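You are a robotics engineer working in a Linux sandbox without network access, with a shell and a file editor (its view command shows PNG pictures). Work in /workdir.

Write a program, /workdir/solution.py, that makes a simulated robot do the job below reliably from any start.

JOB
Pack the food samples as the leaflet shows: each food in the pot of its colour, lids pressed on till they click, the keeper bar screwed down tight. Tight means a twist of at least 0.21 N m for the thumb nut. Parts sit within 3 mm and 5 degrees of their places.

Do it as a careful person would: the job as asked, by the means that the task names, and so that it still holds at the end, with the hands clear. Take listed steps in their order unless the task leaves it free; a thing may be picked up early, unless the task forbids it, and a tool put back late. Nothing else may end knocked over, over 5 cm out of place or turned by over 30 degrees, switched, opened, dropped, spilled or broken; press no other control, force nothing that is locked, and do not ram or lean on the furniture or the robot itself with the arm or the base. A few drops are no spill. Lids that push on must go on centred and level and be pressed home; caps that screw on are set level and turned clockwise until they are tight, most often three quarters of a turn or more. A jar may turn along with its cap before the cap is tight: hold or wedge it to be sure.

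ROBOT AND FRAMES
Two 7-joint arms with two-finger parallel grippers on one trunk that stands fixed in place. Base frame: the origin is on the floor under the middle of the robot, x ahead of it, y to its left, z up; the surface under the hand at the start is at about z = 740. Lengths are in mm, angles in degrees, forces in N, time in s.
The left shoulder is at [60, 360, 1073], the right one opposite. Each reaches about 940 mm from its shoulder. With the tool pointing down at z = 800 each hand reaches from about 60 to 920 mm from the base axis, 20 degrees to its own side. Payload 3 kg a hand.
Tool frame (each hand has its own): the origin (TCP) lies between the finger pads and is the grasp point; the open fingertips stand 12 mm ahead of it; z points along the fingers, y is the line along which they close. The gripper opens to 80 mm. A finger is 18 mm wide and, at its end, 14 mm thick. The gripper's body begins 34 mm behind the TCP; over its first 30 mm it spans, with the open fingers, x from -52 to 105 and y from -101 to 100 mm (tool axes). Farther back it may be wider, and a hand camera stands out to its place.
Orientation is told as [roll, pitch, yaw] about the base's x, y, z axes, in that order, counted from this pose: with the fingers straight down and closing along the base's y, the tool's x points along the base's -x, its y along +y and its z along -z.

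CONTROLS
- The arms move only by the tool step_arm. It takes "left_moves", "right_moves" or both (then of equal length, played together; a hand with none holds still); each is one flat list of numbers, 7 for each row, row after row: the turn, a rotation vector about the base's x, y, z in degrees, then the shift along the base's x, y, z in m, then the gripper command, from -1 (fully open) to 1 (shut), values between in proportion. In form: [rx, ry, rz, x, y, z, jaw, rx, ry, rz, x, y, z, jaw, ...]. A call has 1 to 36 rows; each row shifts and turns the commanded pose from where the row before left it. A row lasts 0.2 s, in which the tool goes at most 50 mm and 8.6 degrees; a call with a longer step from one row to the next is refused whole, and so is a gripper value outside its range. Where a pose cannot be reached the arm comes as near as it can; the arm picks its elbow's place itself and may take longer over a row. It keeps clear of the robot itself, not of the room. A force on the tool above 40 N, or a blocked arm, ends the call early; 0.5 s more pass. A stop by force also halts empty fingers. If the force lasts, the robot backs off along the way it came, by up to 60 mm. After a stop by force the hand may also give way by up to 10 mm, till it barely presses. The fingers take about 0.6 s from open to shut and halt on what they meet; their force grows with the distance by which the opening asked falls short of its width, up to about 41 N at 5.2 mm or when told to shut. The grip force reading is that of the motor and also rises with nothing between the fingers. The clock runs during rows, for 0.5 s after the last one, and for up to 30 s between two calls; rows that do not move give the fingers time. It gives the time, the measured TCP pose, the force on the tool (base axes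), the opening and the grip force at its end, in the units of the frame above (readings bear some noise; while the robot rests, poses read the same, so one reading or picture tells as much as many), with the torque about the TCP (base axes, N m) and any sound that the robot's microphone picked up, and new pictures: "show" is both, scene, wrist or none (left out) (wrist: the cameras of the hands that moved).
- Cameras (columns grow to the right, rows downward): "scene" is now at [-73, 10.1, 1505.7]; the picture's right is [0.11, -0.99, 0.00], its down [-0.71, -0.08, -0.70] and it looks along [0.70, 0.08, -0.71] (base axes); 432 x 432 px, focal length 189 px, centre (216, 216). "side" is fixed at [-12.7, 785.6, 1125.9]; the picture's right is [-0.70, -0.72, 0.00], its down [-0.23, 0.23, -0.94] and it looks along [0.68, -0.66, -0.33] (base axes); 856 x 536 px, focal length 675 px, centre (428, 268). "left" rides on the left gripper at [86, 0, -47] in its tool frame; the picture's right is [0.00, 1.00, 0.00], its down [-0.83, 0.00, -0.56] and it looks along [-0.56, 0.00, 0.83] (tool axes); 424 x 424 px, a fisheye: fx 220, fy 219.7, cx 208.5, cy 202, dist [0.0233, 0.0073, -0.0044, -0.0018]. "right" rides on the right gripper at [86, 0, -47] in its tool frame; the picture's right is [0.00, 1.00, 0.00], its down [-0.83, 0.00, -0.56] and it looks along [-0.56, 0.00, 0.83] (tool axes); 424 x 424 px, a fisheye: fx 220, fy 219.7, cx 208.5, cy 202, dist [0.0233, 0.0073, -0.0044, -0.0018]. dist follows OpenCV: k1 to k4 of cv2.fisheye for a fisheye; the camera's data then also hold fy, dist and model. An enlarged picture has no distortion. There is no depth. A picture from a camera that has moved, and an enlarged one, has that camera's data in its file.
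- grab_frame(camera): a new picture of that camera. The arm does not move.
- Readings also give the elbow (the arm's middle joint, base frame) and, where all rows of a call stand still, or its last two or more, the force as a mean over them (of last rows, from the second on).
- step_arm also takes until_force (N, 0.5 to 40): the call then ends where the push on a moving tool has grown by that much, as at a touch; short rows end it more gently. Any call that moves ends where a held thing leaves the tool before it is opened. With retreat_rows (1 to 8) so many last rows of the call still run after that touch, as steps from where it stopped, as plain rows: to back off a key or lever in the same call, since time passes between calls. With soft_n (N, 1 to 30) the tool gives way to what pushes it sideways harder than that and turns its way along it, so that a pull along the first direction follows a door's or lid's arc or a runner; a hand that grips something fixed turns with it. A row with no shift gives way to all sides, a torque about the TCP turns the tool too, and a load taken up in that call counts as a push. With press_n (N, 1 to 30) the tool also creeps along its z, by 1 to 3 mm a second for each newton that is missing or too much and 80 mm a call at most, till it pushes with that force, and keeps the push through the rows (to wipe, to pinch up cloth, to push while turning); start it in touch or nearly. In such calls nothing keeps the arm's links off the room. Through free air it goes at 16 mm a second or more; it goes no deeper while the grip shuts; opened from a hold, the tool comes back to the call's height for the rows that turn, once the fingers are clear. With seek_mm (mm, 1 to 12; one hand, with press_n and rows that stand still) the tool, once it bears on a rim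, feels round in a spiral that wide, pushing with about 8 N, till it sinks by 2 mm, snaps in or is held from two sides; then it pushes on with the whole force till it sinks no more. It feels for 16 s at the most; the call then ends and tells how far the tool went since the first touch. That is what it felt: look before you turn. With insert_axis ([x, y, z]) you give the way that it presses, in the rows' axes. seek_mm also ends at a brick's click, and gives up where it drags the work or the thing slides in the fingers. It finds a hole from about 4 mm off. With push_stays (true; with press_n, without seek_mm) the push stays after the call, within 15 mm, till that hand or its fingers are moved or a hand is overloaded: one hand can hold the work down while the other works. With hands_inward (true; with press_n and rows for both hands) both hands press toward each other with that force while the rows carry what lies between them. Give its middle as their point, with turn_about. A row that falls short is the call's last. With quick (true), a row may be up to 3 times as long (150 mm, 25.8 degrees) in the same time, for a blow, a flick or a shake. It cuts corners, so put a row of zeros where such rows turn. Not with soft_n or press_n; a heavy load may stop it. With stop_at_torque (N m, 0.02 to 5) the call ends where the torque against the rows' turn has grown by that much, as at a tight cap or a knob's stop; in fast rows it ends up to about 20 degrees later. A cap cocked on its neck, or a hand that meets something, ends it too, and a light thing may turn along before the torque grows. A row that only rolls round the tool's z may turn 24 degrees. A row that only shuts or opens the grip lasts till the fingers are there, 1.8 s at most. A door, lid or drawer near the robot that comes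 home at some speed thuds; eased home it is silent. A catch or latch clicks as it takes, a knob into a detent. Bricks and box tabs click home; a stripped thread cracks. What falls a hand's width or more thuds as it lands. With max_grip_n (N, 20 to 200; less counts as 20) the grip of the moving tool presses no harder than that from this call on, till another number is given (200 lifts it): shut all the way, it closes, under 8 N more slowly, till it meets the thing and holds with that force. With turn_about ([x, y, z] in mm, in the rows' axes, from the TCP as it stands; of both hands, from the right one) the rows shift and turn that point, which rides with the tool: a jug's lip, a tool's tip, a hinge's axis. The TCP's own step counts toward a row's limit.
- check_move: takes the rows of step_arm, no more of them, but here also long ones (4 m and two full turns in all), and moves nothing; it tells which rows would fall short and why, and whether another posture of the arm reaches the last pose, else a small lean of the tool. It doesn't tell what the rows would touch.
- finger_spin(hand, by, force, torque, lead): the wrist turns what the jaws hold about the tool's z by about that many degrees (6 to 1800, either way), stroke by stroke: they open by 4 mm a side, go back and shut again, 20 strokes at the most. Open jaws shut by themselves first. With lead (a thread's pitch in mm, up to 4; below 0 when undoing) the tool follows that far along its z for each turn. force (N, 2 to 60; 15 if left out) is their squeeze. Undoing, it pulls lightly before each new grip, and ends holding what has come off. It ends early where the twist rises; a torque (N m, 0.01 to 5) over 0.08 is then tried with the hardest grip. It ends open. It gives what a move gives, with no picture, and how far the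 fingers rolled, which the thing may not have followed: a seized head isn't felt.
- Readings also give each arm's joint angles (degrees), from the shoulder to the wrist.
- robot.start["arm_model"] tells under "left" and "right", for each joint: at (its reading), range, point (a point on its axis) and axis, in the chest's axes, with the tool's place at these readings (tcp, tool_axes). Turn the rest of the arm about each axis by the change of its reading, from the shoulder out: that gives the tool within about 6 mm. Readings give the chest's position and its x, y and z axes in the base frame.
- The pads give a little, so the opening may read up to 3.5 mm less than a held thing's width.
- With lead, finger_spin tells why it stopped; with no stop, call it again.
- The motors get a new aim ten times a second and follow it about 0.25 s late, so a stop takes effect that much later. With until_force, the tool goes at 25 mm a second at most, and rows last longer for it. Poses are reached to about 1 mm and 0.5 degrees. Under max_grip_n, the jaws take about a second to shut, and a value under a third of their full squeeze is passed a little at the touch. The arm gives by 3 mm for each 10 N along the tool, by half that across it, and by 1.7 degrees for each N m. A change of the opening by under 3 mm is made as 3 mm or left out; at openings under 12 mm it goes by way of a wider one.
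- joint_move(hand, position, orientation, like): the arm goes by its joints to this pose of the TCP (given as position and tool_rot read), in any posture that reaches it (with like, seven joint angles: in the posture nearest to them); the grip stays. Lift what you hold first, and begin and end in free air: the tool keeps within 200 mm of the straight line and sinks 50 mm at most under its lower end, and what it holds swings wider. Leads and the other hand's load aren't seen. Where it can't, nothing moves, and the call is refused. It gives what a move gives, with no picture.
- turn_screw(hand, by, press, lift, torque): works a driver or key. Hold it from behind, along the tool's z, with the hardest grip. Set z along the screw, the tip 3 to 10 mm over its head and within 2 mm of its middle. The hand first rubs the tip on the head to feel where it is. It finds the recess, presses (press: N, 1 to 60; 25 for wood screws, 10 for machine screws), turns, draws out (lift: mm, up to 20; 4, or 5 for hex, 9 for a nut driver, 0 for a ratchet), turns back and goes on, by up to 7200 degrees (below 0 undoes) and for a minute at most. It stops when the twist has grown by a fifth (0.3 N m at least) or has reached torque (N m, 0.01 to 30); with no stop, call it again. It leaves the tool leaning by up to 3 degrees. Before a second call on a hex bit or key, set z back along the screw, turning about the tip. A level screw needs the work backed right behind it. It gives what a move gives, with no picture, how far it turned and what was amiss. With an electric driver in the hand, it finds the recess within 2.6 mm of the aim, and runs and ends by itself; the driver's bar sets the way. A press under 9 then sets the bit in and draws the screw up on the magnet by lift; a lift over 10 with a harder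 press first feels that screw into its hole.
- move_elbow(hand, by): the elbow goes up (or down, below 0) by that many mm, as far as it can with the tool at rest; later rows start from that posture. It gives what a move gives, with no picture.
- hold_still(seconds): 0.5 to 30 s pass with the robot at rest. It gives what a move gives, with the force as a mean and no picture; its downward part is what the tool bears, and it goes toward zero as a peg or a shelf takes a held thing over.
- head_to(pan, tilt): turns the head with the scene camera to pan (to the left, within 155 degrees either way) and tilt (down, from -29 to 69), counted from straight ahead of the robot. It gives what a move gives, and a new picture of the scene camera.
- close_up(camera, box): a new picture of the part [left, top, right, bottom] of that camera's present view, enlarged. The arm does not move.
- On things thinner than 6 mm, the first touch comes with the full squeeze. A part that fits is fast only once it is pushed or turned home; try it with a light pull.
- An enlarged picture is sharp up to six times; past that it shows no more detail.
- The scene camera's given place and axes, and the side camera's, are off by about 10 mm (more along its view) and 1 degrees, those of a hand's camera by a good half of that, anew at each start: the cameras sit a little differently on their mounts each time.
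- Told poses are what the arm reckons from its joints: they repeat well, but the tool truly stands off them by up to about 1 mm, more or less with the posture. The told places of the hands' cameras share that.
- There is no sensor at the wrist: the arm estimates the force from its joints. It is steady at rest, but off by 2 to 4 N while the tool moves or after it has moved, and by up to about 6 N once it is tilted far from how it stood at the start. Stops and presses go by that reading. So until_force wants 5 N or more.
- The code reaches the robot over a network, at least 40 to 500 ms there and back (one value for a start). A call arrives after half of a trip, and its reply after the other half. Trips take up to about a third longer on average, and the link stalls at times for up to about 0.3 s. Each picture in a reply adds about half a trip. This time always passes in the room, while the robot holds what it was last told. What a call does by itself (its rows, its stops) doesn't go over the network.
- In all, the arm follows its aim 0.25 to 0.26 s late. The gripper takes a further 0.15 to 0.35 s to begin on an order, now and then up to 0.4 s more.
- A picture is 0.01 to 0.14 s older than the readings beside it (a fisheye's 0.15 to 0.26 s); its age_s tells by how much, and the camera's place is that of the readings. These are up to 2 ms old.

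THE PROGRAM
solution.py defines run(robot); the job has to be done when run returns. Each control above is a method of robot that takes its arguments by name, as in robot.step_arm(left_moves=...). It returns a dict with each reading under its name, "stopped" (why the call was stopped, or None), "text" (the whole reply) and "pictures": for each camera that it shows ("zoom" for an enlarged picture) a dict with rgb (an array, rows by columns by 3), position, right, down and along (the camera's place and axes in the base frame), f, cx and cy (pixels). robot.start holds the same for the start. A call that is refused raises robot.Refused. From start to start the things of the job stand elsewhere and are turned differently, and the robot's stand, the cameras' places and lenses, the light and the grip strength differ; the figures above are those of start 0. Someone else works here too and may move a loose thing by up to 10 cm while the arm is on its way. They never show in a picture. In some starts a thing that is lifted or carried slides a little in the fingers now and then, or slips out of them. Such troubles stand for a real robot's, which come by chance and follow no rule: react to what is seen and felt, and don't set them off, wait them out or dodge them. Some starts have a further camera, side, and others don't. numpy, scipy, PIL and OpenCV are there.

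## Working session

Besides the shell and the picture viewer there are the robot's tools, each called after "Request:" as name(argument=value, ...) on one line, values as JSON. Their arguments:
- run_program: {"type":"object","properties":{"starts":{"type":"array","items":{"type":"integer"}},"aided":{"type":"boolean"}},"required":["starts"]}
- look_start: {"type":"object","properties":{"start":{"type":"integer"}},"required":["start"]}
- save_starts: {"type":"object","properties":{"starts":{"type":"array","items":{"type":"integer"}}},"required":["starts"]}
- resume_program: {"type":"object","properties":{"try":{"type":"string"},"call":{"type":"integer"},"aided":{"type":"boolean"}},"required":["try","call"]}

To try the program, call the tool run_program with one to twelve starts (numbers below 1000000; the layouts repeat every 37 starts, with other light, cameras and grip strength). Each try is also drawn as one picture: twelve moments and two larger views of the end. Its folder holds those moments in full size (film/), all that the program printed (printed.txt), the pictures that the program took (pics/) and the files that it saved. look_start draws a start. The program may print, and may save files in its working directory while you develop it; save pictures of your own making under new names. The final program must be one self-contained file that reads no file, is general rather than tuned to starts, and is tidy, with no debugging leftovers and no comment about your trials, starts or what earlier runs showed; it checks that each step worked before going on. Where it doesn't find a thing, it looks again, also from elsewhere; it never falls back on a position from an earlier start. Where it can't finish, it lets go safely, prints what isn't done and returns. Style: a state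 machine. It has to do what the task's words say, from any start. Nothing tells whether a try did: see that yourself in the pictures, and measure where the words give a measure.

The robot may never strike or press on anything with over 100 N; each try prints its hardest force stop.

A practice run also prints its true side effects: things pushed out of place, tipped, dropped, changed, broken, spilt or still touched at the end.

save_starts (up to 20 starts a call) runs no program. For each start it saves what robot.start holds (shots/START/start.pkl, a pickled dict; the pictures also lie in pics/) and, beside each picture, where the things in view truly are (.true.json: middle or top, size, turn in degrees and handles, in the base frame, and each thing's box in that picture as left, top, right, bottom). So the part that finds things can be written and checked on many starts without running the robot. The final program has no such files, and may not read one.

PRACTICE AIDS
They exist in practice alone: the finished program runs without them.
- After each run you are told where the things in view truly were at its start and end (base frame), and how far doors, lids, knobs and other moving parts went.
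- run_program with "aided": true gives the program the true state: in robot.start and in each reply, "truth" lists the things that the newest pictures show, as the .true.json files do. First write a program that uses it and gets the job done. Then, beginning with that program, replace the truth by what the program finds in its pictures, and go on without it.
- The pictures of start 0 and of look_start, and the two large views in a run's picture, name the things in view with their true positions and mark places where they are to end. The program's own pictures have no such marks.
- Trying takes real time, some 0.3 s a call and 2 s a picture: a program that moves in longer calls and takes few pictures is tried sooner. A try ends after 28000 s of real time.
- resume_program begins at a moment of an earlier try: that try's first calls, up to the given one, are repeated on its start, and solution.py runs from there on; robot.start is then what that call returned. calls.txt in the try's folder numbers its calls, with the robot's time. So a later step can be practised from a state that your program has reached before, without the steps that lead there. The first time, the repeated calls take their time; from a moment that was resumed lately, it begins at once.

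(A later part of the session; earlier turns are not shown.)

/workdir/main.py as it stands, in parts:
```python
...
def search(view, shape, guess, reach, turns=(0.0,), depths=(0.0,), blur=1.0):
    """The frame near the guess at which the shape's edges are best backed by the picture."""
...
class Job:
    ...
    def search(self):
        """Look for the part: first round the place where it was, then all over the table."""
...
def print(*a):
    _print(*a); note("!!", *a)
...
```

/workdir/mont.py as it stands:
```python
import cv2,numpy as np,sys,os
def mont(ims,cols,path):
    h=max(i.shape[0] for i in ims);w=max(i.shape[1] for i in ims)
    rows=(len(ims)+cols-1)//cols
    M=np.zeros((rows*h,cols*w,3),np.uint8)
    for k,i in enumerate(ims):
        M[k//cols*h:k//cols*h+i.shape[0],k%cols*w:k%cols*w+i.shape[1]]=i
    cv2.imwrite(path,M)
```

```bash
cd /workdir; cat src/f_plan.py
```

```text
# ---------------------------------------------------------------- planning

# tips: height of the fingertips over the part's foot; spare: how much wider than the part the jaws open
Grip = namedtuple("Grip", "tips spare force")
GRIPS = {"pot": Grip(29.5, 16, 25), "food": Grip(9.5, 17, 20), "lid": Grip(2.5, 14, 200),
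         "bar": Grip(3.0, 16, 200), "nut": Grip(3.2, 14, 30)}
LEANS = (0, 6, -6, 12, -12, 18, -18, 24, 30, 36, 42)
HOVER = 100.0           # the camera looks from this far behind a grasp
CARRY_FOOT = TABLE + STUD_TOP + 16
RELEASE_SPARE = 8.0
RELAY_COST = 12.0

Stance = namedtuple("Stance", "cost pose")
Plan = namedtuple("Plan", "cost arm pick place stop")    # stop: where it is set down on the way, or None


def clearance(pose, gap, cloud, load=None):
    """Distance between the cloud and the hand, with what it carries: (part, its frame in the tool's)."""
    frame = pose.frame
    near = cloud[(np.abs(cloud[:, :2] - pose.p[:2]) < 230).all(1) & (cloud[:, 2] > pose.p[2] - 90)]
    boxes = np.array(BODY_BOXES + finger_boxes(gap), float)
    body = boxes[:len(BODY_BOXES)] * frame.axes[2]
    least = min(pose.p[2] + body.min(1).sum(1).min() - TABLE - 4, 50.0)
    pairs = [(frame.into(near), boxes)]
    if load:
        hull = load[0].shape.hull
        pairs.append(((frame @ load[1]).into(near), np.array([[hull.min(0), hull.max(0)]])))
    for points, bounds in pairs if len(near) else ():
        outside = np.maximum(np.maximum(bounds[:, 0] - points[:, None], points[:, None] - bounds[:, 1]), 0)
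        least = min(least, np.sqrt((outside * outside).sum(2).min()))
    return float(least)


def grasp_pose(part, frame, yaw, lean):
    """The pose in which the jaws hold the part, as it stands at this frame."""
    tilt = np.radians(lean)
    height = GRIPS[part.kind].tips + FINGERTIP * np.cos(tilt) + 9 * abs(np.sin(tilt))
    return Pose(frame.p + height * UP + 7 * np.sin(tilt) * turn(yaw)[:, 0], yaw, lean)


def level_pose(held, place, yaw):
    """The pose in which a part, held like this in the tool frame, stands level at the place."""
    lean = float(np.degrees(np.arctan2(held.axes[0, 2], -held.axes[2, 2])))
    return Pose(place - Pose(np.zeros(3), yaw, lean).frame.out(held.p), yaw, lean)


def grip_width(part, frame, yaw):
    return float(np.ptp(part.shape.hull @ turn(yaw - frame.yaw)[:, 1]))


class Planner:
    """Chooses arms, grasps and ways."""

    def __init__(self, bench, arms):
        self.bench, self.arms = bench, arms
        self.failed = []        # (part, arm, pose) of grasps that did not work

    @staticmethod
    def rate(arm, pose, gap, cloud, lean_cost, spare=0.0):
        """The cost of working in this pose; None if it is out of reach or too tight."""
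        ways = [pose.backed(HOVER), pose.raised(60)]
        if not all(arm.reaches(p, spare) for p in [pose] + ways):
            return None
        room = min(clearance(p, gap, cloud) for p in [pose, pose.backed(15), pose.backed(40)] + ways)
        if room < 2.5 - spare / 3:
            return None
        return lean_cost * abs(pose.lean) + 30 * max(1 - room / 12, 0) ** 2 + 0.01 * abs(arm.roll(pose))

    def picks(self, arm, part, frame, lean, cloud):
        """The ways to take the part with this lean."""
        period = {"bar": 180}.get(part.kind, 90 if part.shape.period else 15)
        stances = []
        for yaw in arm.yaws(frame.p, frame.yaw, period):
            pose, width = grasp_pose(part, frame, yaw, lean), grip_width(part, frame, yaw)
            cost = self.rate(arm, pose, width + GRIPS[part.kind].spare, cloud, 0.3)
            if cost is not None:
                cost += 0.6 * (width - 2 * part.radius)
                cost += sum(15 for p, a, old in self.failed
                            if p is part and a is arm and abs(old.yaw - yaw) < 25 and abs(old.lean - lean) < 9)
                stances.append(Stance(cost, pose))
        return stances

    def places(self, arm, part, seat, lean, cloud):
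        """The ways to put the part on its seat with this lean."""
        stances = []
        for yaw in arm.yaws(seat.p, seat.yaw, 180 if part.kind == "bar" else 10):
            pose = grasp_pose(part, seat, yaw, lean)
            if part.kind == "nut" and (lean or abs(arm.roll(pose) - arm.roll_range.mean()) > 50):
                continue
            cost = self.rate(arm, pose, 2 * part.radius + RELEASE_SPARE, cloud, 0.4 if part.kind == "food" else 1.0)
            if cost is not None:
                stances.append(Stance(cost, pose))
        return stances

    @staticmethod
    def pair(arm, part, frame, seat, picks, places):
        """The best plan out of these picks and places."""
        def cost(pick, place):
            swing = place.pose.yaw - pick.pose.yaw
            askew = part.shape.period and abs(wrap(frame.yaw + swing - seat.yaw, part.shape.period)) > 1
            return pick.cost + place.cost + 0.01 * (abs(swing) + abs(pick.pose.yaw - arm.pose.yaw)) + 5 * askew

        plans = [Plan(cost(pick, place), arm, pick.pose, place.pose, None) for pick in picks for place in places]
        return min(plans, key=lambda plan: plan.cost, default=None)

    def direct(self, part, frame, seat, cloud, places):
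        best = None
        for (arm, lean), stances in places.items():
            if best is None or min(stance.cost for stance in stances) + 0.3 * abs(lean) < best.cost:
                plan = self.pair(arm, part, frame, seat, self.picks(arm, part, frame, lean, cloud), stances)
                if plan and (best is None or plan.cost < best.cost):
                    best = plan
        return best

    def free_spots(self, part, cloud):
        """Empty places to set the part down on, nearest first.  Food stays on its tray."""
        bench = self.bench
        if part.kind == "food" and bench.tray:
            spots = bench.tray.out(lattice(spread(84, 21), spread(44, 22), [TRAY_FLOOR]))
            cloud = cloud[cloud[:, 2] > TABLE + TRAY_SIZE[2] + 1]
        else:
            spots = bench.bare_spots()
        reach = np.hypot(*part.shape.size[:2]) / 2 if part.kind == "bar" else part.radius
        spots = [spot for spot in spots if np.hypot(*(cloud - spot)[:, :2].T).min() > reach + 24]
        return sorted(spots, key=lambda spot: apart(spot, part.frame.p))

    def relay(self, part, seat, cloud, places, limit):
        """A plan that first takes the part to a spot from which it can be seated well."""
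        picks = {(arm, lean): self.picks(arm, part, part.frame, lean, cloud) for lean in LEANS for arm in self.arms}
        picks = {key: sorted(stances, key=lambda stance: stance.cost)[:4] for key, stances in picks.items() if stances}
        order = sorted(picks, key=lambda key: picks[key][0].cost)[:4]
        easiest = min(stance.cost for stances in places.values() for stance in stances)
        good = {key: stances for key, stances in places.items() if min(s.cost for s in stances) < easiest + 3}
        best, tried = None, 0
        for spot in self.free_spots(part, cloud) if order else ():
            stop = Frame.at(*spot, part.frame.yaw)
            onward = self.direct(part, stop, seat, cloud, good)
            for arm, lean in order if onward else ():
                plan = self.pair(arm, part, part.frame, stop, picks[arm, lean], self.picks(arm, part, stop, lean, cloud))
                cost = plan.cost - 0.3 * abs(lean) + onward.cost + RELAY_COST if plan else np.inf
                if cost < (best.cost if best else limit):
                    turned = Frame.at(*spot, part.frame.yaw + plan.place.yaw - plan.pick.yaw)
                    best = plan._replace(cost=cost, stop=turned)
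            tried += bool(onward)
            if tried >= (6 if best else 30):
                break
        return best

    def plan(self, part, seat, beneath):
        """How to bring the part to its seat, or at least nearer to it.  beneath: what it is put on."""
        cloud, above = self.bench.obstacles(part), self.bench.obstacles(part, *beneath)
        places = {(arm, lean): self.places(arm, part, seat, lean, above) for lean in LEANS for arm in self.arms}
        places = {key: stances for key, stances in places.items() if stances}
        if not places:
            return None
        best = self.direct(part, part.frame, seat, cloud, places)
        easiest = min(stance.cost for stances in places.values() for stance in stances)
        if best is None or best.cost > easiest + RELAY_COST + 4:
            best = self.relay(part, seat, cloud, places, best.cost if best else np.inf) or best
        return best

    def follow(self, plan, part):
        """The plan with its grasp set on the part's newest frame; None if that grasp will not do."""
        yaw = plan.pick.yaw
        if part.shape.period:
            yaw += wrap(part.frame.yaw - yaw, 180 if part.kind == "bar" else 90)
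        pose = grasp_pose(part, part.frame, yaw, plan.pick.lean)
        gap = grip_width(part, part.frame, yaw) + GRIPS[part.kind].spare
        if apart(pose.p, plan.pick.p) > 15 or self.rate(plan.arm, pose, gap, self.bench.obstacles(part), 0, 3) is None:
            return None
        return plan._replace(pick=pose)

    def delivery(self, plan, part, held, place, beneath):
        """The yaw at which the part, held like this, is best put on the place; None if none will do."""
        cloud, planned = self.bench.obstacles(part, *beneath), plan.place.yaw
        if part.kind == "bar":
            askew = place.yaw - (level_pose(held, place.p, planned).frame @ held).yaw
            yaws = plan.arm.yaws(place.p, planned + askew, 180)
        else:
            yaws = plan.arm.yaws(place.p, planned, 10)
        return next((yaw for yaw in sorted(yaws, key=lambda yaw: abs(yaw - planned)) if self.rate(
            plan.arm, level_pose(held, place.p, yaw), plan.arm.gap + RELEASE_SPARE, cloud, 0, 3) is not None), None)

    def lay_by(self, plan, part, held):
        """The plan changed to putting the held part down on a free spot; None if none is in reach."""
        for spot in self.free_spots(part, self.bench.obstacles(part)):
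            for yaw in (plan.arm.pose.yaw, plan.pick.yaw):
                pose = level_pose(held, spot, yaw)
                changed = plan._replace(place=pose, stop=Frame.at(*spot, (pose.frame @ held).yaw))
                if self.delivery(changed, part, held, changed.stop, []) is not None:
                    return changed
        return None

    def vantage(self, arm, point, height, swing=0.0, lean=0.0):
        """A pose that high over the point from which the arm's camera sees it; None if there is none."""
        bearing, tilt, cloud = arm.bearing(point), np.radians(lean), self.bench.obstacles()
        camera = Pose(np.zeros(3), 0, lean).frame.out(CAMERA)
        ahead = -camera[0] - (height + camera[2]) * np.tan(np.radians(22) - tilt)
        for back in range(0, 240, 20):
            pose = Pose(point + height * UP + ahead * turn(bearing + swing)[:, 0] - back * turn(bearing)[:, 0],
                        bearing + swing, lean)
            if arm.reaches(pose) and clearance(pose, 80, cloud) > 25:
                return pose
        return None

    def route(self, arm, goal, load=None):
        """Poses by way of which the arm gets to the goal through free air."""
        cloud = self.bench.obstacles(*(load[:1] if load else ()))
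        gap = max(arm.gap, arm.opening)
        needed = min(14.0, *(clearance(pose, gap, cloud, load) - 1 for pose in (arm.pose, goal)))

        def drawn_in(pose, by, rise):
            return replace(pose, p=pose.p - by * turn(arm.bearing(pose.p))[:, 0] + rise * UP)

        for back, rise in ((0, 0), (0, 50), (70, 0), (70, 50), (150, 0), (150, 60), (250, 60), (250, 150)):
            ways = [drawn_in(arm.pose, back, rise), drawn_in(goal, back, rise), goal] if back or rise else [goal]
            poses = [pose for a, b in zip([arm.pose] + ways, ways) for pose in a.steps_to(b, 20, 8)]
            if all(arm.reaches(pose, 5) for pose in poses) and all(
                    clearance(pose, gap, cloud, load) > max(needed, 0.5) for pose in poses):
                return ways
        return None
```

```bash
cd /workdir; cat src/g_job.py
```

```text
# ---------------------------------------------------------------- the job

class State(Enum):
    SURVEY = auto()
    CALIBRATE = auto()
    CHOOSE = auto()
    SEARCH = auto()
    APPROACH = auto()
    GRASP = auto()
    CARRY = auto()
    SET_DOWN = auto()
    SEAT = auto()
    PRESS = auto()
    CHECK = auto()
    SPIN = auto()
    TIGHTEN = auto()
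    INSPECT = auto()
    RECOVER = auto()
    GIVE_UP = auto()
    DONE = auto()


Step = namedtuple("Step", "kind colour")
STEPS = ([Step(kind, colour) for kind in ("pot", "food", "lid") for colour in WELLS]
         + [Step("bar", None), Step("nut", None)])
SURVEY_SPOTS = {"right": ((690, -200), (430, -250)), "left": ((430, 130), (690, 130), (690, 470), (430, 470))}
CALIBRATION_VIEWS = ((0, 0), (60, -10), (-60, -10), (0, -25), (0, 20))      # swing, lean
SEATS = {"pot": WELL_FLOOR, "food": POT_RIM - 7.5, "lid": LID_SEAT, "bar": BAR_SEAT, "nut": BAR_SEAT + 10}
NEAR = 28.0             # the last look is taken from this far behind a grasp
SHIFTS = [(0.0, 0.0, 0.0)] + [(x, y, 0.0) for x, y, _ in np.vstack([ring(1.2, 0, 6), ring(2.4, 0, 12)])]
TWISTS = [(0.0, 0.0, angle) for angle in (0, 1.2, -1.2, 2.4, -2.4, 3.6, -3.6)]
RIMS = {"pot": [(CARRIER_TOP, SHIFTS)], "lid": [(POT_RIM, SHIFTS)], "nut": [(STUD_TOP, SHIFTS)],
        "bar": [(STUD_TOP, SHIFTS), (PIN_TOP, TWISTS)]}
THREAD_LEAD = 1.25
MOST_SETBACKS = 6       # in one step


class Job:
    def __init__(self, robot):
        self.robot = robot
        self.arms = [Arm(robot, side) for side in ("right", "left")]
        self.bench = Bench()
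        self.planner = Planner(self.bench, self.arms)
        self.todo = list(STEPS)
        self.views = []
        self.part = self.plan = self.last_place = None
        self.held = None        # the part's frame in the tool's, while it is in the jaws
        self.first_fit = None   # how it showed there before it was lifted
        self.grip_gap = 0.0
        self.setbacks = self.attempts = 0

    def run(self, state=State.SURVEY):
        while state is not State.DONE:
            try:
                state = self.enter(state)
            except (Trouble, self.robot.Refused) as trouble:
                print(f"{state.name.lower()}: {trouble}")
                self.setbacks += 1
                state = State.RECOVER if self.setbacks <= MOST_SETBACKS else State.GIVE_UP

    def enter(self, state):
        return getattr(self, state.name.lower())()

    # ------------------------------------------------------------ helpers

    @property
    def arm(self):
        return self.plan.arm

    @property
    def seat_frame(self):
        kind, colour = self.todo[0]
        return self.bench.carrier @ Frame.at(*WELLS.get(colour, (0, 0)), SEATS[kind])

    @property
    def beneath(self):
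        """The parts that the present one is put on."""
        bench, (kind, colour) = self.bench, self.todo[0]
        return {"pot": [], "bar": bench.lids, "nut": [bench.bar]}.get(kind, [bench.pots.get(colour)])

    @property
    def foot(self):
        """Height of the held part's foot above the table."""
        return self.arm.tool.out(self.held.p)[2] - TABLE

    @property
    def holding(self):
        return self.held is not None and abs(self.arm.gap - self.grip_gap) < 5

    def load(self, arm):
        return (self.part, self.held) if self.held and arm is self.arm else None

    def travel(self, arm, goal):
        """Send this arm to the goal, once the other one is out of the way."""
        for mover, end in [(other, other.rest) for other in self.arms if other is not arm] + [(arm, goal)]:
            if mover is arm or np.linalg.norm(mover.pose.p - end.p) > 10:
                ways = self.planner.route(mover, end, self.load(mover))
                if ways is None:
                    raise Trouble(f"the {mover.side} arm finds no free way")
                mover.go(*ways)

    def look(self, arm):
        """A picture in which what the hand carries is masked."""
        view = arm.look()
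        if self.load(arm):
            view.hide((view.tool @ self.held).out(self.part.shape.hull))
        return view

    def views_of(self, point, height=210.0):
        """Pictures of this place, one after the other, from all sides that an arm can reach."""
        arms = [self.arm] if self.held else sorted(self.arms, key=lambda arm: apart(arm.pose.p, point))
        for swing in (0, 50, -50):
            for arm in arms:
                pose = self.planner.vantage(arm, np.array([*point[:2], TABLE]), height, swing, -10)
                if pose and apart(pose.p, point) < 120:
                    self.travel(arm, pose)
                    yield self.look(arm)
                    break

    def follow_carrier(self, view):
        """Measure the carrier, from elsewhere if need be.  True if it stands where it stood."""
        before = self.bench.carrier
        if self.bench.locate_carrier(view):
            return apart(before.p, self.bench.carrier.p) < 6 and abs(wrap(before.yaw - self.bench.carrier.yaw)) < 3
        if any(self.bench.locate_carrier(view) for view in self.views_of(before.p)):
            return False
        raise Trouble("the carrier is not in sight")

    def sighted(self, view, frame, sure):
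        """Take up a new measure of the part.  False if the planned grasp no longer suits it."""
        part = self.part
        note("sight", part.name, frame.p, frame.p - part.frame.p, frame.yaw, sure)
        if not sure:
            self.last_place, part.frame = part.frame.p, None
            self.bench.update([view])
            raise Trouble(f"the {part.name} is not where it was")
        part.frame, part.seen_from = frame, np.linalg.norm(frame.p - view.eye.p)
        plan = self.planner.follow(self.plan, part)
        self.plan = plan or self.plan
        return plan is not None

    def follow_slide(self, view):
        """Take up how the part has moved in the jaws since it was gripped."""
        first = self.first_fit
        fit = self.part.track_in_hand(view, first.frame, 0.8 * first.support)
        slide = fit.frame @ first.frame.inverse()
        shift = np.linalg.norm(slide.out(self.held.p) - self.held.p)
        swing = np.degrees(Rotation.from_matrix(slide.axes).magnitude())
        note("in hand", slide.out(self.held.p) - self.held.p, swing, first.support, fit.support, fit.count, self.arm.gap)
        if fit.support > 0.7 * first.support and (shift > 1.5 or swing > 2.5):
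            self.held, self.first_fit = slide @ self.held, first._replace(frame=fit.frame)

    def holding_pose(self, place, height, hop=(0.0, 0.0, 0.0)):
        """The pose in which the held part stands level over the place, its foot at this height."""
        point = np.array([place.p[0] + hop[0], place.p[1] + hop[1], TABLE + height])
        return level_pose(self.held, point, self.plan.place.yaw + hop[2])

    def aim(self, place):
        """Suit the planned placing to how the part really lies in the jaws."""
        yaw = self.planner.delivery(self.plan, self.part, self.held, place, [] if self.plan.stop else self.beneath)
        if yaw is None:
            raise Trouble(f"held like this, the {self.part.name} cannot be put in its place")
        self.plan = self.plan._replace(place=replace(self.plan.place, yaw=yaw))

    def find_way_in(self, place, rim, hops, offset):
        """Lower the part past a rim, trying small hops till it sinks.  Returns the offset that worked."""
        arm = self.arm
        for hop in hops:
            goal = self.holding_pose(place, rim + 2.5, offset + hop)
            if self.foot > rim + 12 and arm.feel(goal.raised(5)) or arm.settle(goal):
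                raise Trouble(f"something is in the way of the {self.part.name}")
            arm.sink(7, 1.5, until_force=6)
            note("hop", np.array(hop), self.foot - rim, (arm.tool.p - goal.p)[:2], np.array(arm.reading("wrist_force")))
            if self.foot < rim - 2.5:
                return offset + hop
            arm.sink(-4, 4)
        raise Trouble(f"the {self.part.name} does not find its way in")

    def let_go(self):
        arm = self.arm
        push = arm.reading("wrist_force")[2]
        if push > 6:
            arm.sink(-0.3 * (push - 2), 3.0)
        self.part.frame, self.part.seen_from = arm.tool @ self.held, np.inf
        self.last_place, self.held = self.part.frame.p, None
        arm.jaws(arm.gap + RELEASE_SPARE + 1)
        note("released", np.array(arm.reading("wrist_force")), arm.gap, arm.sounds)
        self.withdraw()

    def withdraw(self):
        self.arm.go(self.arm.pose.backed(12), stride=6)
        self.arm.go(self.arm.pose.backed(HOVER - 12), stride=30)

    # ------------------------------------------------------------ states

    def survey(self):
        """Look over the table with both hands, balance their colours and find the carrier."""
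        for arm in self.arms:
            arm.go(arm.pose.at_height(SURVEY_HEIGHT))
        self.views = []
        for arm in self.arms:
            views = []
            for x, y in SURVEY_SPOTS[arm.side]:
                arm.go(Pose(np.array([x, y, SURVEY_HEIGHT]), 12.0 * self.setbacks * (-1) ** self.setbacks))
                views.append(arm.look())
            arm.go(arm.rest)
            if arm.lens.gain is None:
                arm.lens.gain = TABLE_COLOUR / table_colour(views)
            self.views += views
        for view in self.views:
            view.refresh()
        self.bench.carrier = find_carrier(self.views)
        if self.bench.carrier is None:
            raise Trouble("the carrier is not in sight")
        self.bench.find_furniture(self.views)
        return State.CALIBRATE

    def calibrate(self):
        """Learn how each camera sits on its hand from views of the carrier, then find the parts."""
        bench = self.bench
        for arm in self.arms:
            views, frames = [], []
            for swing, lean in CALIBRATION_VIEWS:
                pose = self.planner.vantage(arm, bench.carrier.out([0, 0, CARRIER_TOP]), 165, swing, lean)
                if pose:
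                    self.travel(arm, pose)
                    view = arm.look()
                    fit = fit_empty_carrier(view, bench.carrier, 32)
                    note("calib view", swing, lean, fit.support, fit.count)
                    if fit.support > 0.5:
                        views.append(view)
                        frames.append(fit.frame)
            carrier, miss = calibrate(arm.lens, views, frames) if len(views) > 2 else (None, np.inf)
            note("calib", arm.side, miss, arm.lens.error, carrier and carrier.p, carrier and carrier.yaw)
            if miss > 0.5:
                arm.lens.error = np.zeros(7)
                raise Trouble(f"the {arm.side} camera does not agree with itself")
            bench.carrier = carrier
        for view in self.views:
            view.refresh()
        bench.find_furniture(self.views)
        bench.update(self.views)
        bench.stood = [part.frame.p for part in bench.parts if part.frame] + [bench.carrier.p]
        self.views, self.setbacks = [], 0
        return State.CHOOSE

    def choose(self):
        """Take up the leaflet's next step."""
        if not self.todo:
            return State.INSPECT
        bench, (kind, colour) = self.bench, self.todo[0]
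        if kind == "lid":
            self.part = min((lid for lid in bench.lids if not lid.seated),
                            key=lambda lid: apart(lid.frame.p, bench.carrier.p) if lid.frame else np.inf)
        else:
            self.part = {"pot": bench.pots.get(colour), "food": bench.foods.get(colour),
                         "bar": bench.bar, "nut": bench.nut}[kind]
        return State.APPROACH if self.part.frame else State.SEARCH

    def search(self):
        """Look for the part: first round the place where it was, then all over the table."""
        spots = list(lattice([520, 780], [-300, -50, 200, 450], [TABLE]))
        if self.last_place is not None:
            spots = [self.last_place] + sorted(spots, key=lambda spot: apart(spot, self.last_place))
        for arm in self.arms:
            arm.opening = 80.0
        for spot in spots:
            for view in self.views_of(spot):
                self.bench.update([view])
                if self.part.frame:
                    return State.APPROACH
        print(f"the {self.part.name} is nowhere to be seen")
        return State.GIVE_UP

    def approach(self):
        """Plan the move of the part and look at it from above the grasp."""
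        bench, part = self.bench, self.part
        self.attempts += 1
        plan = self.planner.plan(part, self.seat_frame, self.beneath)
        if plan is None or self.attempts > 2 * MOST_SETBACKS:
            raise Trouble(f"no arm can bring the {part.name} to its place")
        self.plan = plan
        note("plan", part.name, plan.arm.side, plan.cost, plan.pick, plan.place, plan.stop and plan.stop.p)
        self.arm.opening = min(grip_width(part, part.frame, plan.pick.yaw) + GRIPS[part.kind].spare, 80.0)
        self.travel(self.arm, plan.pick.backed(HOVER))
        view = self.arm.look()
        bench.update([view])
        frame, score = bench.measure(view, part, part.frame, 8)
        note("score", score)
        return State.GRASP if self.sighted(view, frame, score > 0.4) else State.APPROACH

    def grasp(self):
        """Go down round the part, look once more, take it and lift it."""
        arm, part = self.arm, self.part
        if arm.feel(self.plan.pick.backed(NEAR)):
            raise Trouble(f"something is in the way to the {part.name}")
        view = arm.look()
        fit = part.track(view, part.frame, 4)
        note("support", fit.support, fit.count)
        if not self.sighted(view, fit.frame, fit.support > 0.45):
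            arm.go(arm.pose.backed(HOVER - NEAR))
            return State.APPROACH
        pick = self.plan.pick
        if arm.feel(pick.backed(NEAR - 5)) or arm.feel(pick):
            self.planner.failed.append((part, arm, pick))
            raise Trouble(f"something is in the way to the {part.name}")
        width = grip_width(part, part.frame, pick.yaw)
        arm.jaws(0, max_grip_n=GRIPS[part.kind].force)
        note("gripped", arm.gap, width, arm.reading("grasp_force"), arm.tool.p - pick.p)
        if not -6 < arm.gap - width < 4:
            self.planner.failed.append((part, arm, pick))
            raise Trouble(f"the jaws do not hold the {part.name}")
        view = arm.look()
        fit = part.track(view, Frame.at(*part.frame.p, part.frame.yaw if part.shape.period else pick.yaw), 3)
        self.held, self.grip_gap = view.tool.inverse() @ fit.frame, arm.gap
        self.first_fit = part.track_in_hand(view, self.held, 0.0)
        note("held", self.held.p, fit.frame.p - part.frame.p, fit.support, fit.count)
        arm.go(pick.raised(12), stride=6)
        arm.go(pick.raised(CARRY_FOOT - part.frame.p[2]), stride=30)
        return State.CARRY

    def carry(self):
        """Bring the part over its place and see how it lies in the jaws and where the place now is."""
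        arm, place = self.arm, self.plan.stop or self.seat_frame
        self.aim(place)
        self.travel(arm, self.holding_pose(place, CARRY_FOOT - TABLE))
        view = arm.look()
        if not self.holding:
            raise Trouble(f"the {self.part.name} has slipped out")
        self.follow_slide(view)
        if self.plan.stop:
            return State.SET_DOWN
        view.hide((view.tool @ self.held).out(self.part.shape.hull))
        if not self.follow_carrier(view):
            raise Trouble("the carrier has to be approached anew")
        self.aim(self.seat_frame)
        return State.SEAT

    def set_down(self):
        """Put the part on the spot from which it is taken up anew."""
        arm, stop = self.arm, self.plan.stop
        if arm.feel(self.holding_pose(stop, stop.p[2] - TABLE + 4)):
            raise Trouble(f"something is in the way of the {self.part.name}")
        arm.sink(5, 1.5, until_force=6)
        self.let_go()
        self.part.frame = Frame.at(*self.part.frame.p[:2], stop.p[2], self.part.frame.yaw)
        return State.APPROACH

    def seat(self):
        """Lower the part into its place, past each rim that it has to find."""
        arm, part, place = self.arm, self.part, self.seat_frame
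        arm.sounds = ""
        if part.kind == "food":
            if arm.settle(self.holding_pose(place, SEATS["food"])):
                raise Trouble(f"the {part.name} does not go into its pot")
            pot = self.beneath[0]
            fit = refine(self.look(arm), POT, pot.frame, (2, 2, 0, 0, 0, 0), agree=1.5)
            note("pot beneath", fit.frame.p - pot.frame.p, fit.support, fit.count)
        else:
            offset = np.zeros(3)
            for rim, hops in RIMS[part.kind]:
                offset = self.find_way_in(place, rim, hops, offset)
            rest = SEATS[part.kind] + {"nut": 7, "lid": 1}.get(part.kind, 0)
            arm.sink(self.foot - rest - 3, 4, until_force=TOUCH + 4) or arm.sink(6, 1.5, until_force=TOUCH)
            note("down", self.foot - rest, np.array(arm.reading("wrist_force")))
            if not -2.2 < self.foot - rest < 3:
                raise Trouble(f"the {part.name} does not come to rest in its place")
        if not self.holding:
            raise Trouble(f"the {part.name} has slipped out")
        if part.kind == "lid":
            return State.PRESS
        if part.kind == "nut":
            return State.SPIN
        self.let_go()
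        return State.CHECK

    def press(self):
        """Push the lid home till it clicks."""
        arm = self.arm
        for _ in range(14):
            if "snap" in arm.sounds:
                self.let_go()
                return State.CHECK
            if arm.reading("wrist_force")[2] > 33 or self.foot < LID_SEAT - 6:
                break
            arm.sink(1.5, 1.0)
            note("press", self.foot - LID_SEAT, np.array(arm.reading("wrist_force")), arm.sounds)
        raise Trouble("the lid does not click")

    def check(self):
        """See that the part sits where it belongs."""
        bench, part = self.bench, self.part
        view = self.arm.look()
        seat = self.seat_frame
        if part.kind == "food":
            seat = seat.moved((POT_FLOOR - SEATS["food"]) * UP)
            note("check", part.name, bench.filled(view, self.beneath[0]))
        else:
            frame, score = bench.measure(view, part, seat, 5)
            note("check", part.name, frame.p - seat.p, score, part.track(view, seat, 5).support)
        part.frame, part.seated = seat, True
        bench.locate_carrier(view)
        self.todo.pop(0)
        self.setbacks = self.attempts = 0
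        self.last_place = None
        return State.CHOOSE

    def spin(self):
        """Run the nut down its thread till it meets the bar."""
        arm = self.arm
        self.held = None
        for _ in range(5):
            reply = arm.call("finger_spin", hand=arm.side, by=720, force=20, torque=0.08, lead=THREAD_LEAD)
            arm.opening = arm.gap
            note("spin", reply["fingers rolled"], reply["strokes"], arm.tool.p, arm.gap)
            if reply["stopped"]:
                return State.TIGHTEN
        raise Trouble("the nut does not get tight")

    def tighten(self):
        arm = self.arm
        pose = arm.pose
        yaw = arm.bearing(pose.p) + arm.roll_range[1] - 15
        arm.opening = 44.0
        arm.go(Pose(pose.p, yaw))
        arm.settle(Pose(np.array([*self.bench.carrier.p[:2], pose.p[2]]), yaw - 6))
        arm.sounds = ""
        for label, count in (("free", 16), ("held", 70)):
            out = []
            for _ in range(count):
                stop = arm.send([np.array([0, 0, -3.0, 0, 0, -3.0 * THREAD_LEAD / 360])])
                out.append(f"{arm.reading('torque')[2]:.2f}" + (stop or ""))
                if "pop" in arm.sounds or "crack" in arm.sounds:
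                    break
            note(label, *out, arm.sounds)
            arm.jaws(0 if label == "free" else 44, max_grip_n=200)
        note(arm.sounds)
        self.withdraw()
        self.bench.nut.frame, self.bench.nut.seated = self.seat_frame, True
        self.todo.pop(0)
        return State.INSPECT

    def inspect(self):
        """A last look at the packed carrier, and the hands away from it."""
        self.follow_carrier(self.arm.look())
        self.travel(self.arm, self.arm.rest)
        return State.DONE

    def recover(self):
        """Get clear of what went wrong and decide how to go on."""
        if not self.bench.stood:
            return State.SURVEY
        if self.plan is None:
            return State.CHOOSE
        arm, part = self.arm, self.part
        if self.held:
            arm.call("hold_still", seconds=1.0)
        if self.holding:
            if self.foot < CARRY_FOOT - TABLE - 2:
                arm.go(arm.pose.raised(CARRY_FOOT - TABLE - self.foot), stride=8)
            if self.setbacks % 2 == 0 or self.plan.stop:
                self.plan = self.planner.lay_by(self.plan, part, self.held) or self.plan
            return State.CARRY
        if self.held:
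            self.last_place, self.held, part.frame = arm.tool.p, None, None
        if arm.tool.p[2] < CARRY_FOOT + 30:
            arm.jaws(max(arm.opening, 2 * part.radius + RELEASE_SPARE))
            self.withdraw()
        return State.CHOOSE

    def give_up(self):
        print("not done:", ", ".join(" ".join(filter(None, reversed(step))) for step in self.todo))
        return State.DONE


def run(robot):
    Job(robot).run()
```

```bash
cd /workdir; cat tr.py t11.py truth.py; nproc; free -g; ls runs | head -80
```

```text
from off import *
import main
class Rb: pass
def load(run):
    d=sorted(glob.glob(f'/workdir/runs/{run}*'),key=len)[0]; calls,snaps,base=pickle.load(open(d+'/trace.pkl','rb')); return d,calls,snaps,base
class Trace:
    def __init__(s,run): s.d,s.calls,s.snaps,s.base=load(run); f=sorted((x for x in glob.glob(s.d+'/pics/*.png')),key=lambda x:int(os.path.basename(x).split('_')[0])); L=s.looks(); s.files=dict(zip(L,f[len(f)-len(L):]))
    def reply(s,n):
        r=dict(s.calls[n-1-s.base][2]); r['pictures']={c:{**p,'rgb':cv2.imread(s.files[n])[...,::-1]} for c,p in r.get('pictures',{}).items()}; return r
    def job(s,n,state=None):
        c=[x for x in s.snaps if x[0]<=n and (state is None or x[1]==state)][-1]; r=Rb(); r.start=s.reply(c[0]) if c[0]>s.base else None; r.Refused=KeyError; return restore(c[2],r)
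    def view(s,n,job=None):
        job=job or s.job(n); r=s.reply(n); side=list(r['pictures'])[0]
        return mkview(r['pictures'][side],r,side,[a for a in job.arms if a.side==side][0].lens)
    def looks(s): return [i+1+s.base for i,c in enumerate(s.calls) if c[2].get('pictures')]

def full(v,k=1.0): return cv2.resize(np.clip(v.rgb,0,255).astype(np.uint8)[...,::-1],None,fx=k,fy=k,interpolation=cv2.INTER_CUBIC)
from off import *
NM={'carrot round':'orange','chicken bite':'brown','rice ball':'white','watermelon cube':'red','chayote cube':'green','small corn round':'yellow'}
class R: pass
for s in (map(int,sys.argv[1:]) if sys.argv[1:] else range(37)):
    r=R(); r.start=pickle.load(open(f'shots/{s}/start.pkl','rb')); arms=[Arm(r,'left'),Arm(r,'right')]
    B=Bench(); T=truth(s); k=0; t0=time.time()
    for t in T:
        n=t['name']; F=Frame.at(*t['centre'][:2],t['foot_top_z'][0],t['yaw'])
        if n=='sample carrier': B.carrier=F
        elif 'sample pot' in n: B.pots[n.split()[0]].frame=F
        elif n in NM: B.foods[NM[n]].frame=F
        elif 'bar' in n: B.bar.frame=F
        elif 'lid' in n and k<6: B.lids[k].frame=F; k+=1
    B.tray=Frame.at(*np.mean([f.frame.p for f in B.foods.values()],0)[:2],740,B.foods['orange'].frame.yaw)
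    B.stood=[p.frame.p for p in B.parts if p.frame]
    P=Planner(B,arms); out=[]; l0=B.lids[0].frame
    steps=[(B.pots[c],(*WELLS[c],7),[]) for c in WELLS]+[(B.foods[c],(*WELLS[c],45),[B.pots[c]]) for c in WELLS]+[(B.lids[i],(*WELLS[c],43),[B.pots[c]]) for i,c in enumerate(WELLS)]+[(B.bar,(0,0,56),B.lids),(B.nut,(0,0,66),[B.bar])]
    for part,at,ben in steps:
        if part.frame is None: part.frame=Frame.at(*l0.p)
        seat=B.carrier@Frame.at(*at); txt=''
        for i in range(3):
            pl=P.plan(part,seat,ben)
            if pl is None: txt+='NONE'; break
            txt+=pl.arm.side[0]+(str(pl.pick.lean) if pl.pick.lean else ''); pl.arm.pose=pl.place
            if pl.stop is None: break
            part.frame=pl.stop; txt+='>'
        part.frame=seat if part.kind!='food' else seat.moved([0,0,-34]); part.seated=True; out.append(txt)
    print(s,' '.join(out[:6]),'|',' '.join(out[6:12]),'|',' '.join(out[12:18]),'|',*out[18:],'%.0fs'%(time.time()-t0),flush=True)
import json,glob,numpy as np
def truth(s):
    T={}
    for f in glob.glob(f'/workdir/shots/{s}/pics/*.true.json'):
        for t in json.load(open(f))['things']: T[(t['name'],tuple(t['centre']))]=t
    return list(T.values())
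2
               total        used        free      shared  buff/cache   available
Mem:               3           0           3           0           0           3
Swap:              0           0           0
003_start0
004_start0
005_start0
006_start0
007_start0
008_start0
009_start0
010_start0
011_start1
012_start12
012_start20
012_start24
012_start25
012_start3
012_start34
012_start5
012_start8
013_start0
014_start0
014_start12
014_start5
014_start8
015_start8
016_start8
017_start5
018_start5
019_start5
020_start5
021_start5
022_start5
023_start5
024_start5
025_start10
025_start11
025_start13
025_start14
025_start15
025_start16
025_start17
025_start2
025_start4
025_start6
025_start7
025_start9
026_start5
027_start5
028_start16
029_start5
030_start17
```

View /workdir/start0/pics/000_side.png

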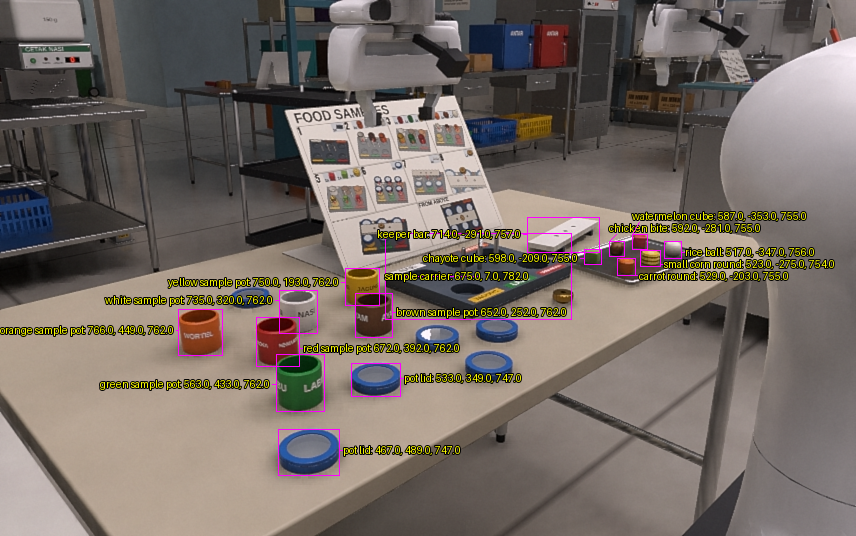

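```bash
cd /workdir; cat off.py; ls runs/025_start14; ls runs/025_start14/film; sed -n 1,60p runs/025_start14/log.txt | cut -c1-200
```

```text
import pickle,glob,sys,time,importlib,os
import numpy as np, cv2
from truth import truth
from mont import mont
np.set_printoptions(suppress=True,linewidth=200,precision=2)
src=''.join(open(f).read() for f in sorted(glob.glob('/workdir/src/*.py')))
open('/workdir/main.py','w').write(src+open('/workdir/dev_wrap.py').read())
from main import *
STARTS=[1,5,8,12,20,24,25,34]
def mkview(pic,r,side,lens):
    ax=Rotation.from_euler('xyz',r[side+'_tool_rot'],degrees=True).as_matrix()@FINGERS_DOWN
    return View(pic,lens,Frame(np.array(r[side+'_position'],float),ax),r[side+'_finger_gap'])
def data(s,cal=False):
    D=pickle.load(open(glob.glob(f'runs/01[12]_start{s}/data.pkl')[0],'rb')); L={'left':Lens(),'right':Lens()}
    if cal: L=pickle.load(open(f'cal{s}.pkl','rb'))
    return [(t,h,mkview(p,r,h,L[h])) for t,h,p,r in D],L,{t['name']:t for t in truth(s)}
def show(v,shape,frame,size=200,text=''):
    _,P,_=edges_of(v,shape,frame); uv=v.project(P); m=uv.mean(0); h=max(np.ptp(uv,axis=0).max()*.7,16); s=size/(2*h)
    im=cv2.warpAffine(np.clip(v.rgb,0,255).astype(np.uint8)[...,::-1],np.array([[s,0,size/2-s*m[0]],[0,s,size/2-s*m[1]]]),(size,size),flags=cv2.INTER_CUBIC)
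    for p,ok in zip((uv-m)*s+size/2,v.sees(uv)): cv2.circle(im,tuple(int(round(x*8)) for x in p),7,(255,0,255) if ok else (255,255,0),-1,shift=3)
    cv2.putText(im,text,(2,12),0,.42,(255,255,255),1); return im
calls.txt
film
film.png
log.txt
pics
printed.txt
solution.py
trace.pkl
00_0s.png
01_20s.png
02_39s.png
03_58s.png
04_77s.png
05_106s.png
06_132s.png
07_158s.png
08_189s.png
09_228s.png
10_272s.png
11_322s.png
[0] SURVEY  t=0
[16] CALIBRATE  t=26
   [18] calib view 0 0 0.94 321
   [20] calib view 60 -10 0.94 326
   [22] calib view -60 -10 0.90 328
   [24] calib view 0 -25 0.87 327
   [26] calib view 0 20 0.93 324
   [26] calib right 0.22 [10.18 -0.83  5.53 -0.18  0.12 -0.35 -0.2 ] [610.55 128.16 740.  ] -104.26
   [29] calib view 0 0 0.96 328
   [31] calib view 60 -10 0.95 327
   [33] calib view -60 -10 0.95 328
   [35] calib view 0 -25 0.88 328
   [37] calib view 0 20 0.97 328
   [37] calib left 0.18 [-1.39  0.95 -6.42  0.31  0.41  0.24 -0.28] [610.07 128.27 740.  ] -104.52
[37] CHOOSE ('pot', 'orange') t=80
[37] APPROACH  t=80
   [37] plan orange pot left 0.54 <[792. 580. 782.] y-15 l0> <[634.  37. 789.] y-25 l0> None
   [39] score 0.83
   [39] sight orange pot [791.31 579.12 740.  ] [-0.01  0.02  0.  ] -0.00 True
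[39] GRASP  t=96
   [41] support 0.88 96
   [41] sight orange pot [791.55 579.11 740.  ] [ 0.24 -0.02  0.  ] -0.00 True
   [44] gripped 48.80 49.69 23.20 [-0.55 -0.01  0.  ]
   [45] held [-0.26  0.23 42.  ] [0.04 0.07 0.  ] 0.57 75
   [47] << step_arm stopped in row 4 (left hand): the held thing left the tool; the commanded pose is now the measured one
   [47] !! grasp: the left hand has lost what it held
[47] RECOVER  t=110
[48] CHOOSE ('pot', 'orange') t=112
[48] SEARCH  t=112
[76] APPROACH  t=178
   [76] plan orange pot left 1.44 <[708. 447. 782.] y-45 l0> <[634.  37. 789.] y-45 l0> None
   [78] score 0.00
   [78] sight orange pot [703.79 440.07 740.  ] [-4.21 -7.14  0.  ] -0.00 False
   [78] !! approach: the orange pot is not where it was
[78] RECOVER  t=184
[78] CHOOSE ('pot', 'orange') t=184
[78] SEARCH  t=184
   [133] !! the orange pot is nowhere to be seen
[133] GIVE_UP  t=322
   [133] !! not done: orange pot, brown pot, white pot, red pot, green pot, yellow pot, orange food, brown food, white food, red food, green food, yellow food, orange lid, brown lid, white lid, red li
```

```bash
cd /workdir; cat > t21.py <<'E'
import glob,re,collections,numpy as np
G=collections.defaultdict(list); C=collections.defaultdict(list)
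for f in sorted(glob.glob('runs/025*/log.txt')):
    name=None;g=None
    for l in open(f):
        m=re.search(r'\] plan (.*?) (left|right) ',l)
        if m: name=m.group(1); name='pot' if 'pot' in name else name
        m=re.search(r'gripped (\S+) (\S+) (\S+)',l)
        if m: g=list(map(float,m.groups()))
        if 'in hand' in l and g: G[name].append(g+[float(l.split()[-1])]); g=None
        m=re.search(r'check (.*?) \[(.*?)\] (\S+) (\S+)',l)
        if m: C['check '+name].append([np.hypot(*map(float,m.group(2).split()[:2])),float(m.group(3)),float(m.group(4))])
        m=re.search(r'filled (\S+) pot (\S+) (\S+)',l)
        if m: C['filled '+m.group(1)].append([float(m.group(2)),float(m.group(3))])
        m=re.search(r'pot beneath \[(.*?)\] (\S+) (\S+)',l)
        if m: C['beneath'].append([np.hypot(*map(float,m.group(1).split()[:2])),float(m.group(2)),float(m.group(3))])
        m=re.search(r'\] down (\S+)',l)
        if m: C['down '+name].append([float(m.group(1))])
np.set_printoptions(precision=2,suppress=True,linewidth=200)
for k,v in G.items():
    v=np.array(v); print(k,len(v),'gap',np.percentile(v[:,0],[0,50,100]),'width',np.percentile(v[:,1],[0,50,100]),'F',np.percentile(v[:,2],[0,50,100]),'creep',np.percentile(v[:,3]-v[:,0],[0,50,100]))
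for k,v in C.items():
    v=np.array(v); print(k,len(v),*[np.percentile(c,[0,5,50,95,100]) for c in v.T])
E
python3 t21.py; grep -h "check" runs/025*/log.txt | grep -c None;  cat x5.py
```

```text
pot 64 gap [48.6 49.2 49.6] width [49.69 49.69 49.71] F [21.3  22.75 26.  ] creep [-0.4  0.   0. ]
carrot 10 gap [25.5  25.75 26.4 ] width [26.54 26.54 26.54] F [17.   17.75 19.8 ] creep [0. 0. 0.]
chicken 10 gap [27.2 27.5 28.1] width [29.46 29.46 29.46] F [16.9 18.1 19. ] creep [-0.3  0.   0.1]
rice 10 gap [26.3 26.9 27.2] width [29.92 29.92 31.87] F [16.5  17.95 18.7 ] creep [-0.8  0.   0. ]
watermelon 10 gap [18.6 20.6 21.9] width [23.3 23.3 23.3] F [15.3  17.15 19.4 ] creep [-2.6  -0.95  0.  ]
chayote 10 gap [20.7  21.15 22.1 ] width [23.4 23.4 23.4] F [16.7  17.95 20.3 ] creep [-0.5  0.   0. ]
corn 10 gap [28.9  29.35 30.1 ] width [30.33 30.33 30.33] F [16.8 17.4 20.8] creep [0. 0. 0.]
lid 62 gap [55.5 56.1 56.7] width [57.08 57.08 57.2 ] F [24.5 33.1 44.4] creep [-0.6  0.   0.2]
keeper bar 11 gap [53.6 53.8 54. ] width [54. 54. 54.] F [29.2 37.7 44. ] creep [-0.2  0.   0. ]
thumb nut 4 gap [28.8 29.1 29.4] width [29.94 29.94 29.94] F [28.7  29.45 30.9 ] creep [0. 0. 0.]
down pot 62 [-0.8  -0.31 -0.05  0.3   1.49]
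check pot 62 [0.08 0.26 0.74 1.4  3.6 ] [0.37 0.5  0.74 0.88 0.89] [0.47 0.62 0.76 0.88 0.89]
beneath 60 [0.09 0.16 0.57 1.3  1.55] [0.31 0.48 0.66 0.77 0.79] [40.  43.9 49.  54.  58. ]
filled orange 10 [0.4  0.4  0.42 0.48 0.51] [33.   33.45 34.   35.55 36.  ]
filled brown 10 [0.41 0.41 0.48 0.56 0.57] [34.  34.  34.5 36.  36. ]
filled white 10 [0.3  0.32 0.39 0.4  0.41] [33.   33.45 34.   35.   35.  ]
filled red 10 [0.47 0.47 0.54 0.8  0.81] [32.  32.9 34.  36.  36. ]
filled green 10 [0.54 0.57 0.62 0.67 0.68] [34. 34. 34. 36. 36.]
filled yellow 10 [0.32 0.32 0.35 0.37 0.37] [33. 33. 34. 36. 36.]
down lid 54 [-0.55 -0.13  0.2   0.57  1.34]
check lid 54 [0.23 0.31 0.99 1.82 2.09] [0.84 0.86 0.93 0.97 0.98] [0.84 0.86 0.93 0.97 0.98]
down keeper bar 4 [0.1  0.11 0.18 0.28 0.3 ]
check keeper bar 4 [0.38 0.42 0.74 1.01 1.04] [0.95 0.95 0.96 0.97 0.97] [0.95 0.95 0.96 0.97 0.97]
down thumb nut 4 [0.   0.02 0.2  0.47 0.5 ]
0
def experiment(j,s):
    for colour in ('red','green','yellow'):
        j.todo=[Step('food',colour)]; j.choose()
        while j.approach() is not State.GRASP: pass
        a=j.arm; part=j.part
        a.feel(j.plan.pick.backed(NEAR)); v=a.look(); fit=part.track(v,part.frame,4); j.sighted(v,fit.frame,True)
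        a.feel(j.plan.pick); w=grip_width(part,part.frame,j.plan.pick.yaw); out=[]
        for d in (2,1,0.5,0,-0.5,-1,-1.5,-2,-2.5,-1,0):
            a.jaws(w+5,max_grip_n=200 ); a.jaws(w+d); g,f=a.gap,a.reading('grasp_force'); a.send(np.zeros((10,6)))
            out.append('%.1f: %.1f %.1f/%.1f'%(w+d,a.gap,f,a.reading('grasp_force')))
        print(part.name,' | '.join(out))
        a.jaws(w+5); a.jaws(w-1); a.go(a.pose.raised(12),stride=6); a.go(a.pose.raised(40)); a.call('hold_still',seconds=10); print(a.gap,a.reading('grasp_force'))
        v=a.look(); a.go(j.plan.pick.raised(10)); a.feel(j.plan.pick); a.jaws(w+12); j.withdraw()
```

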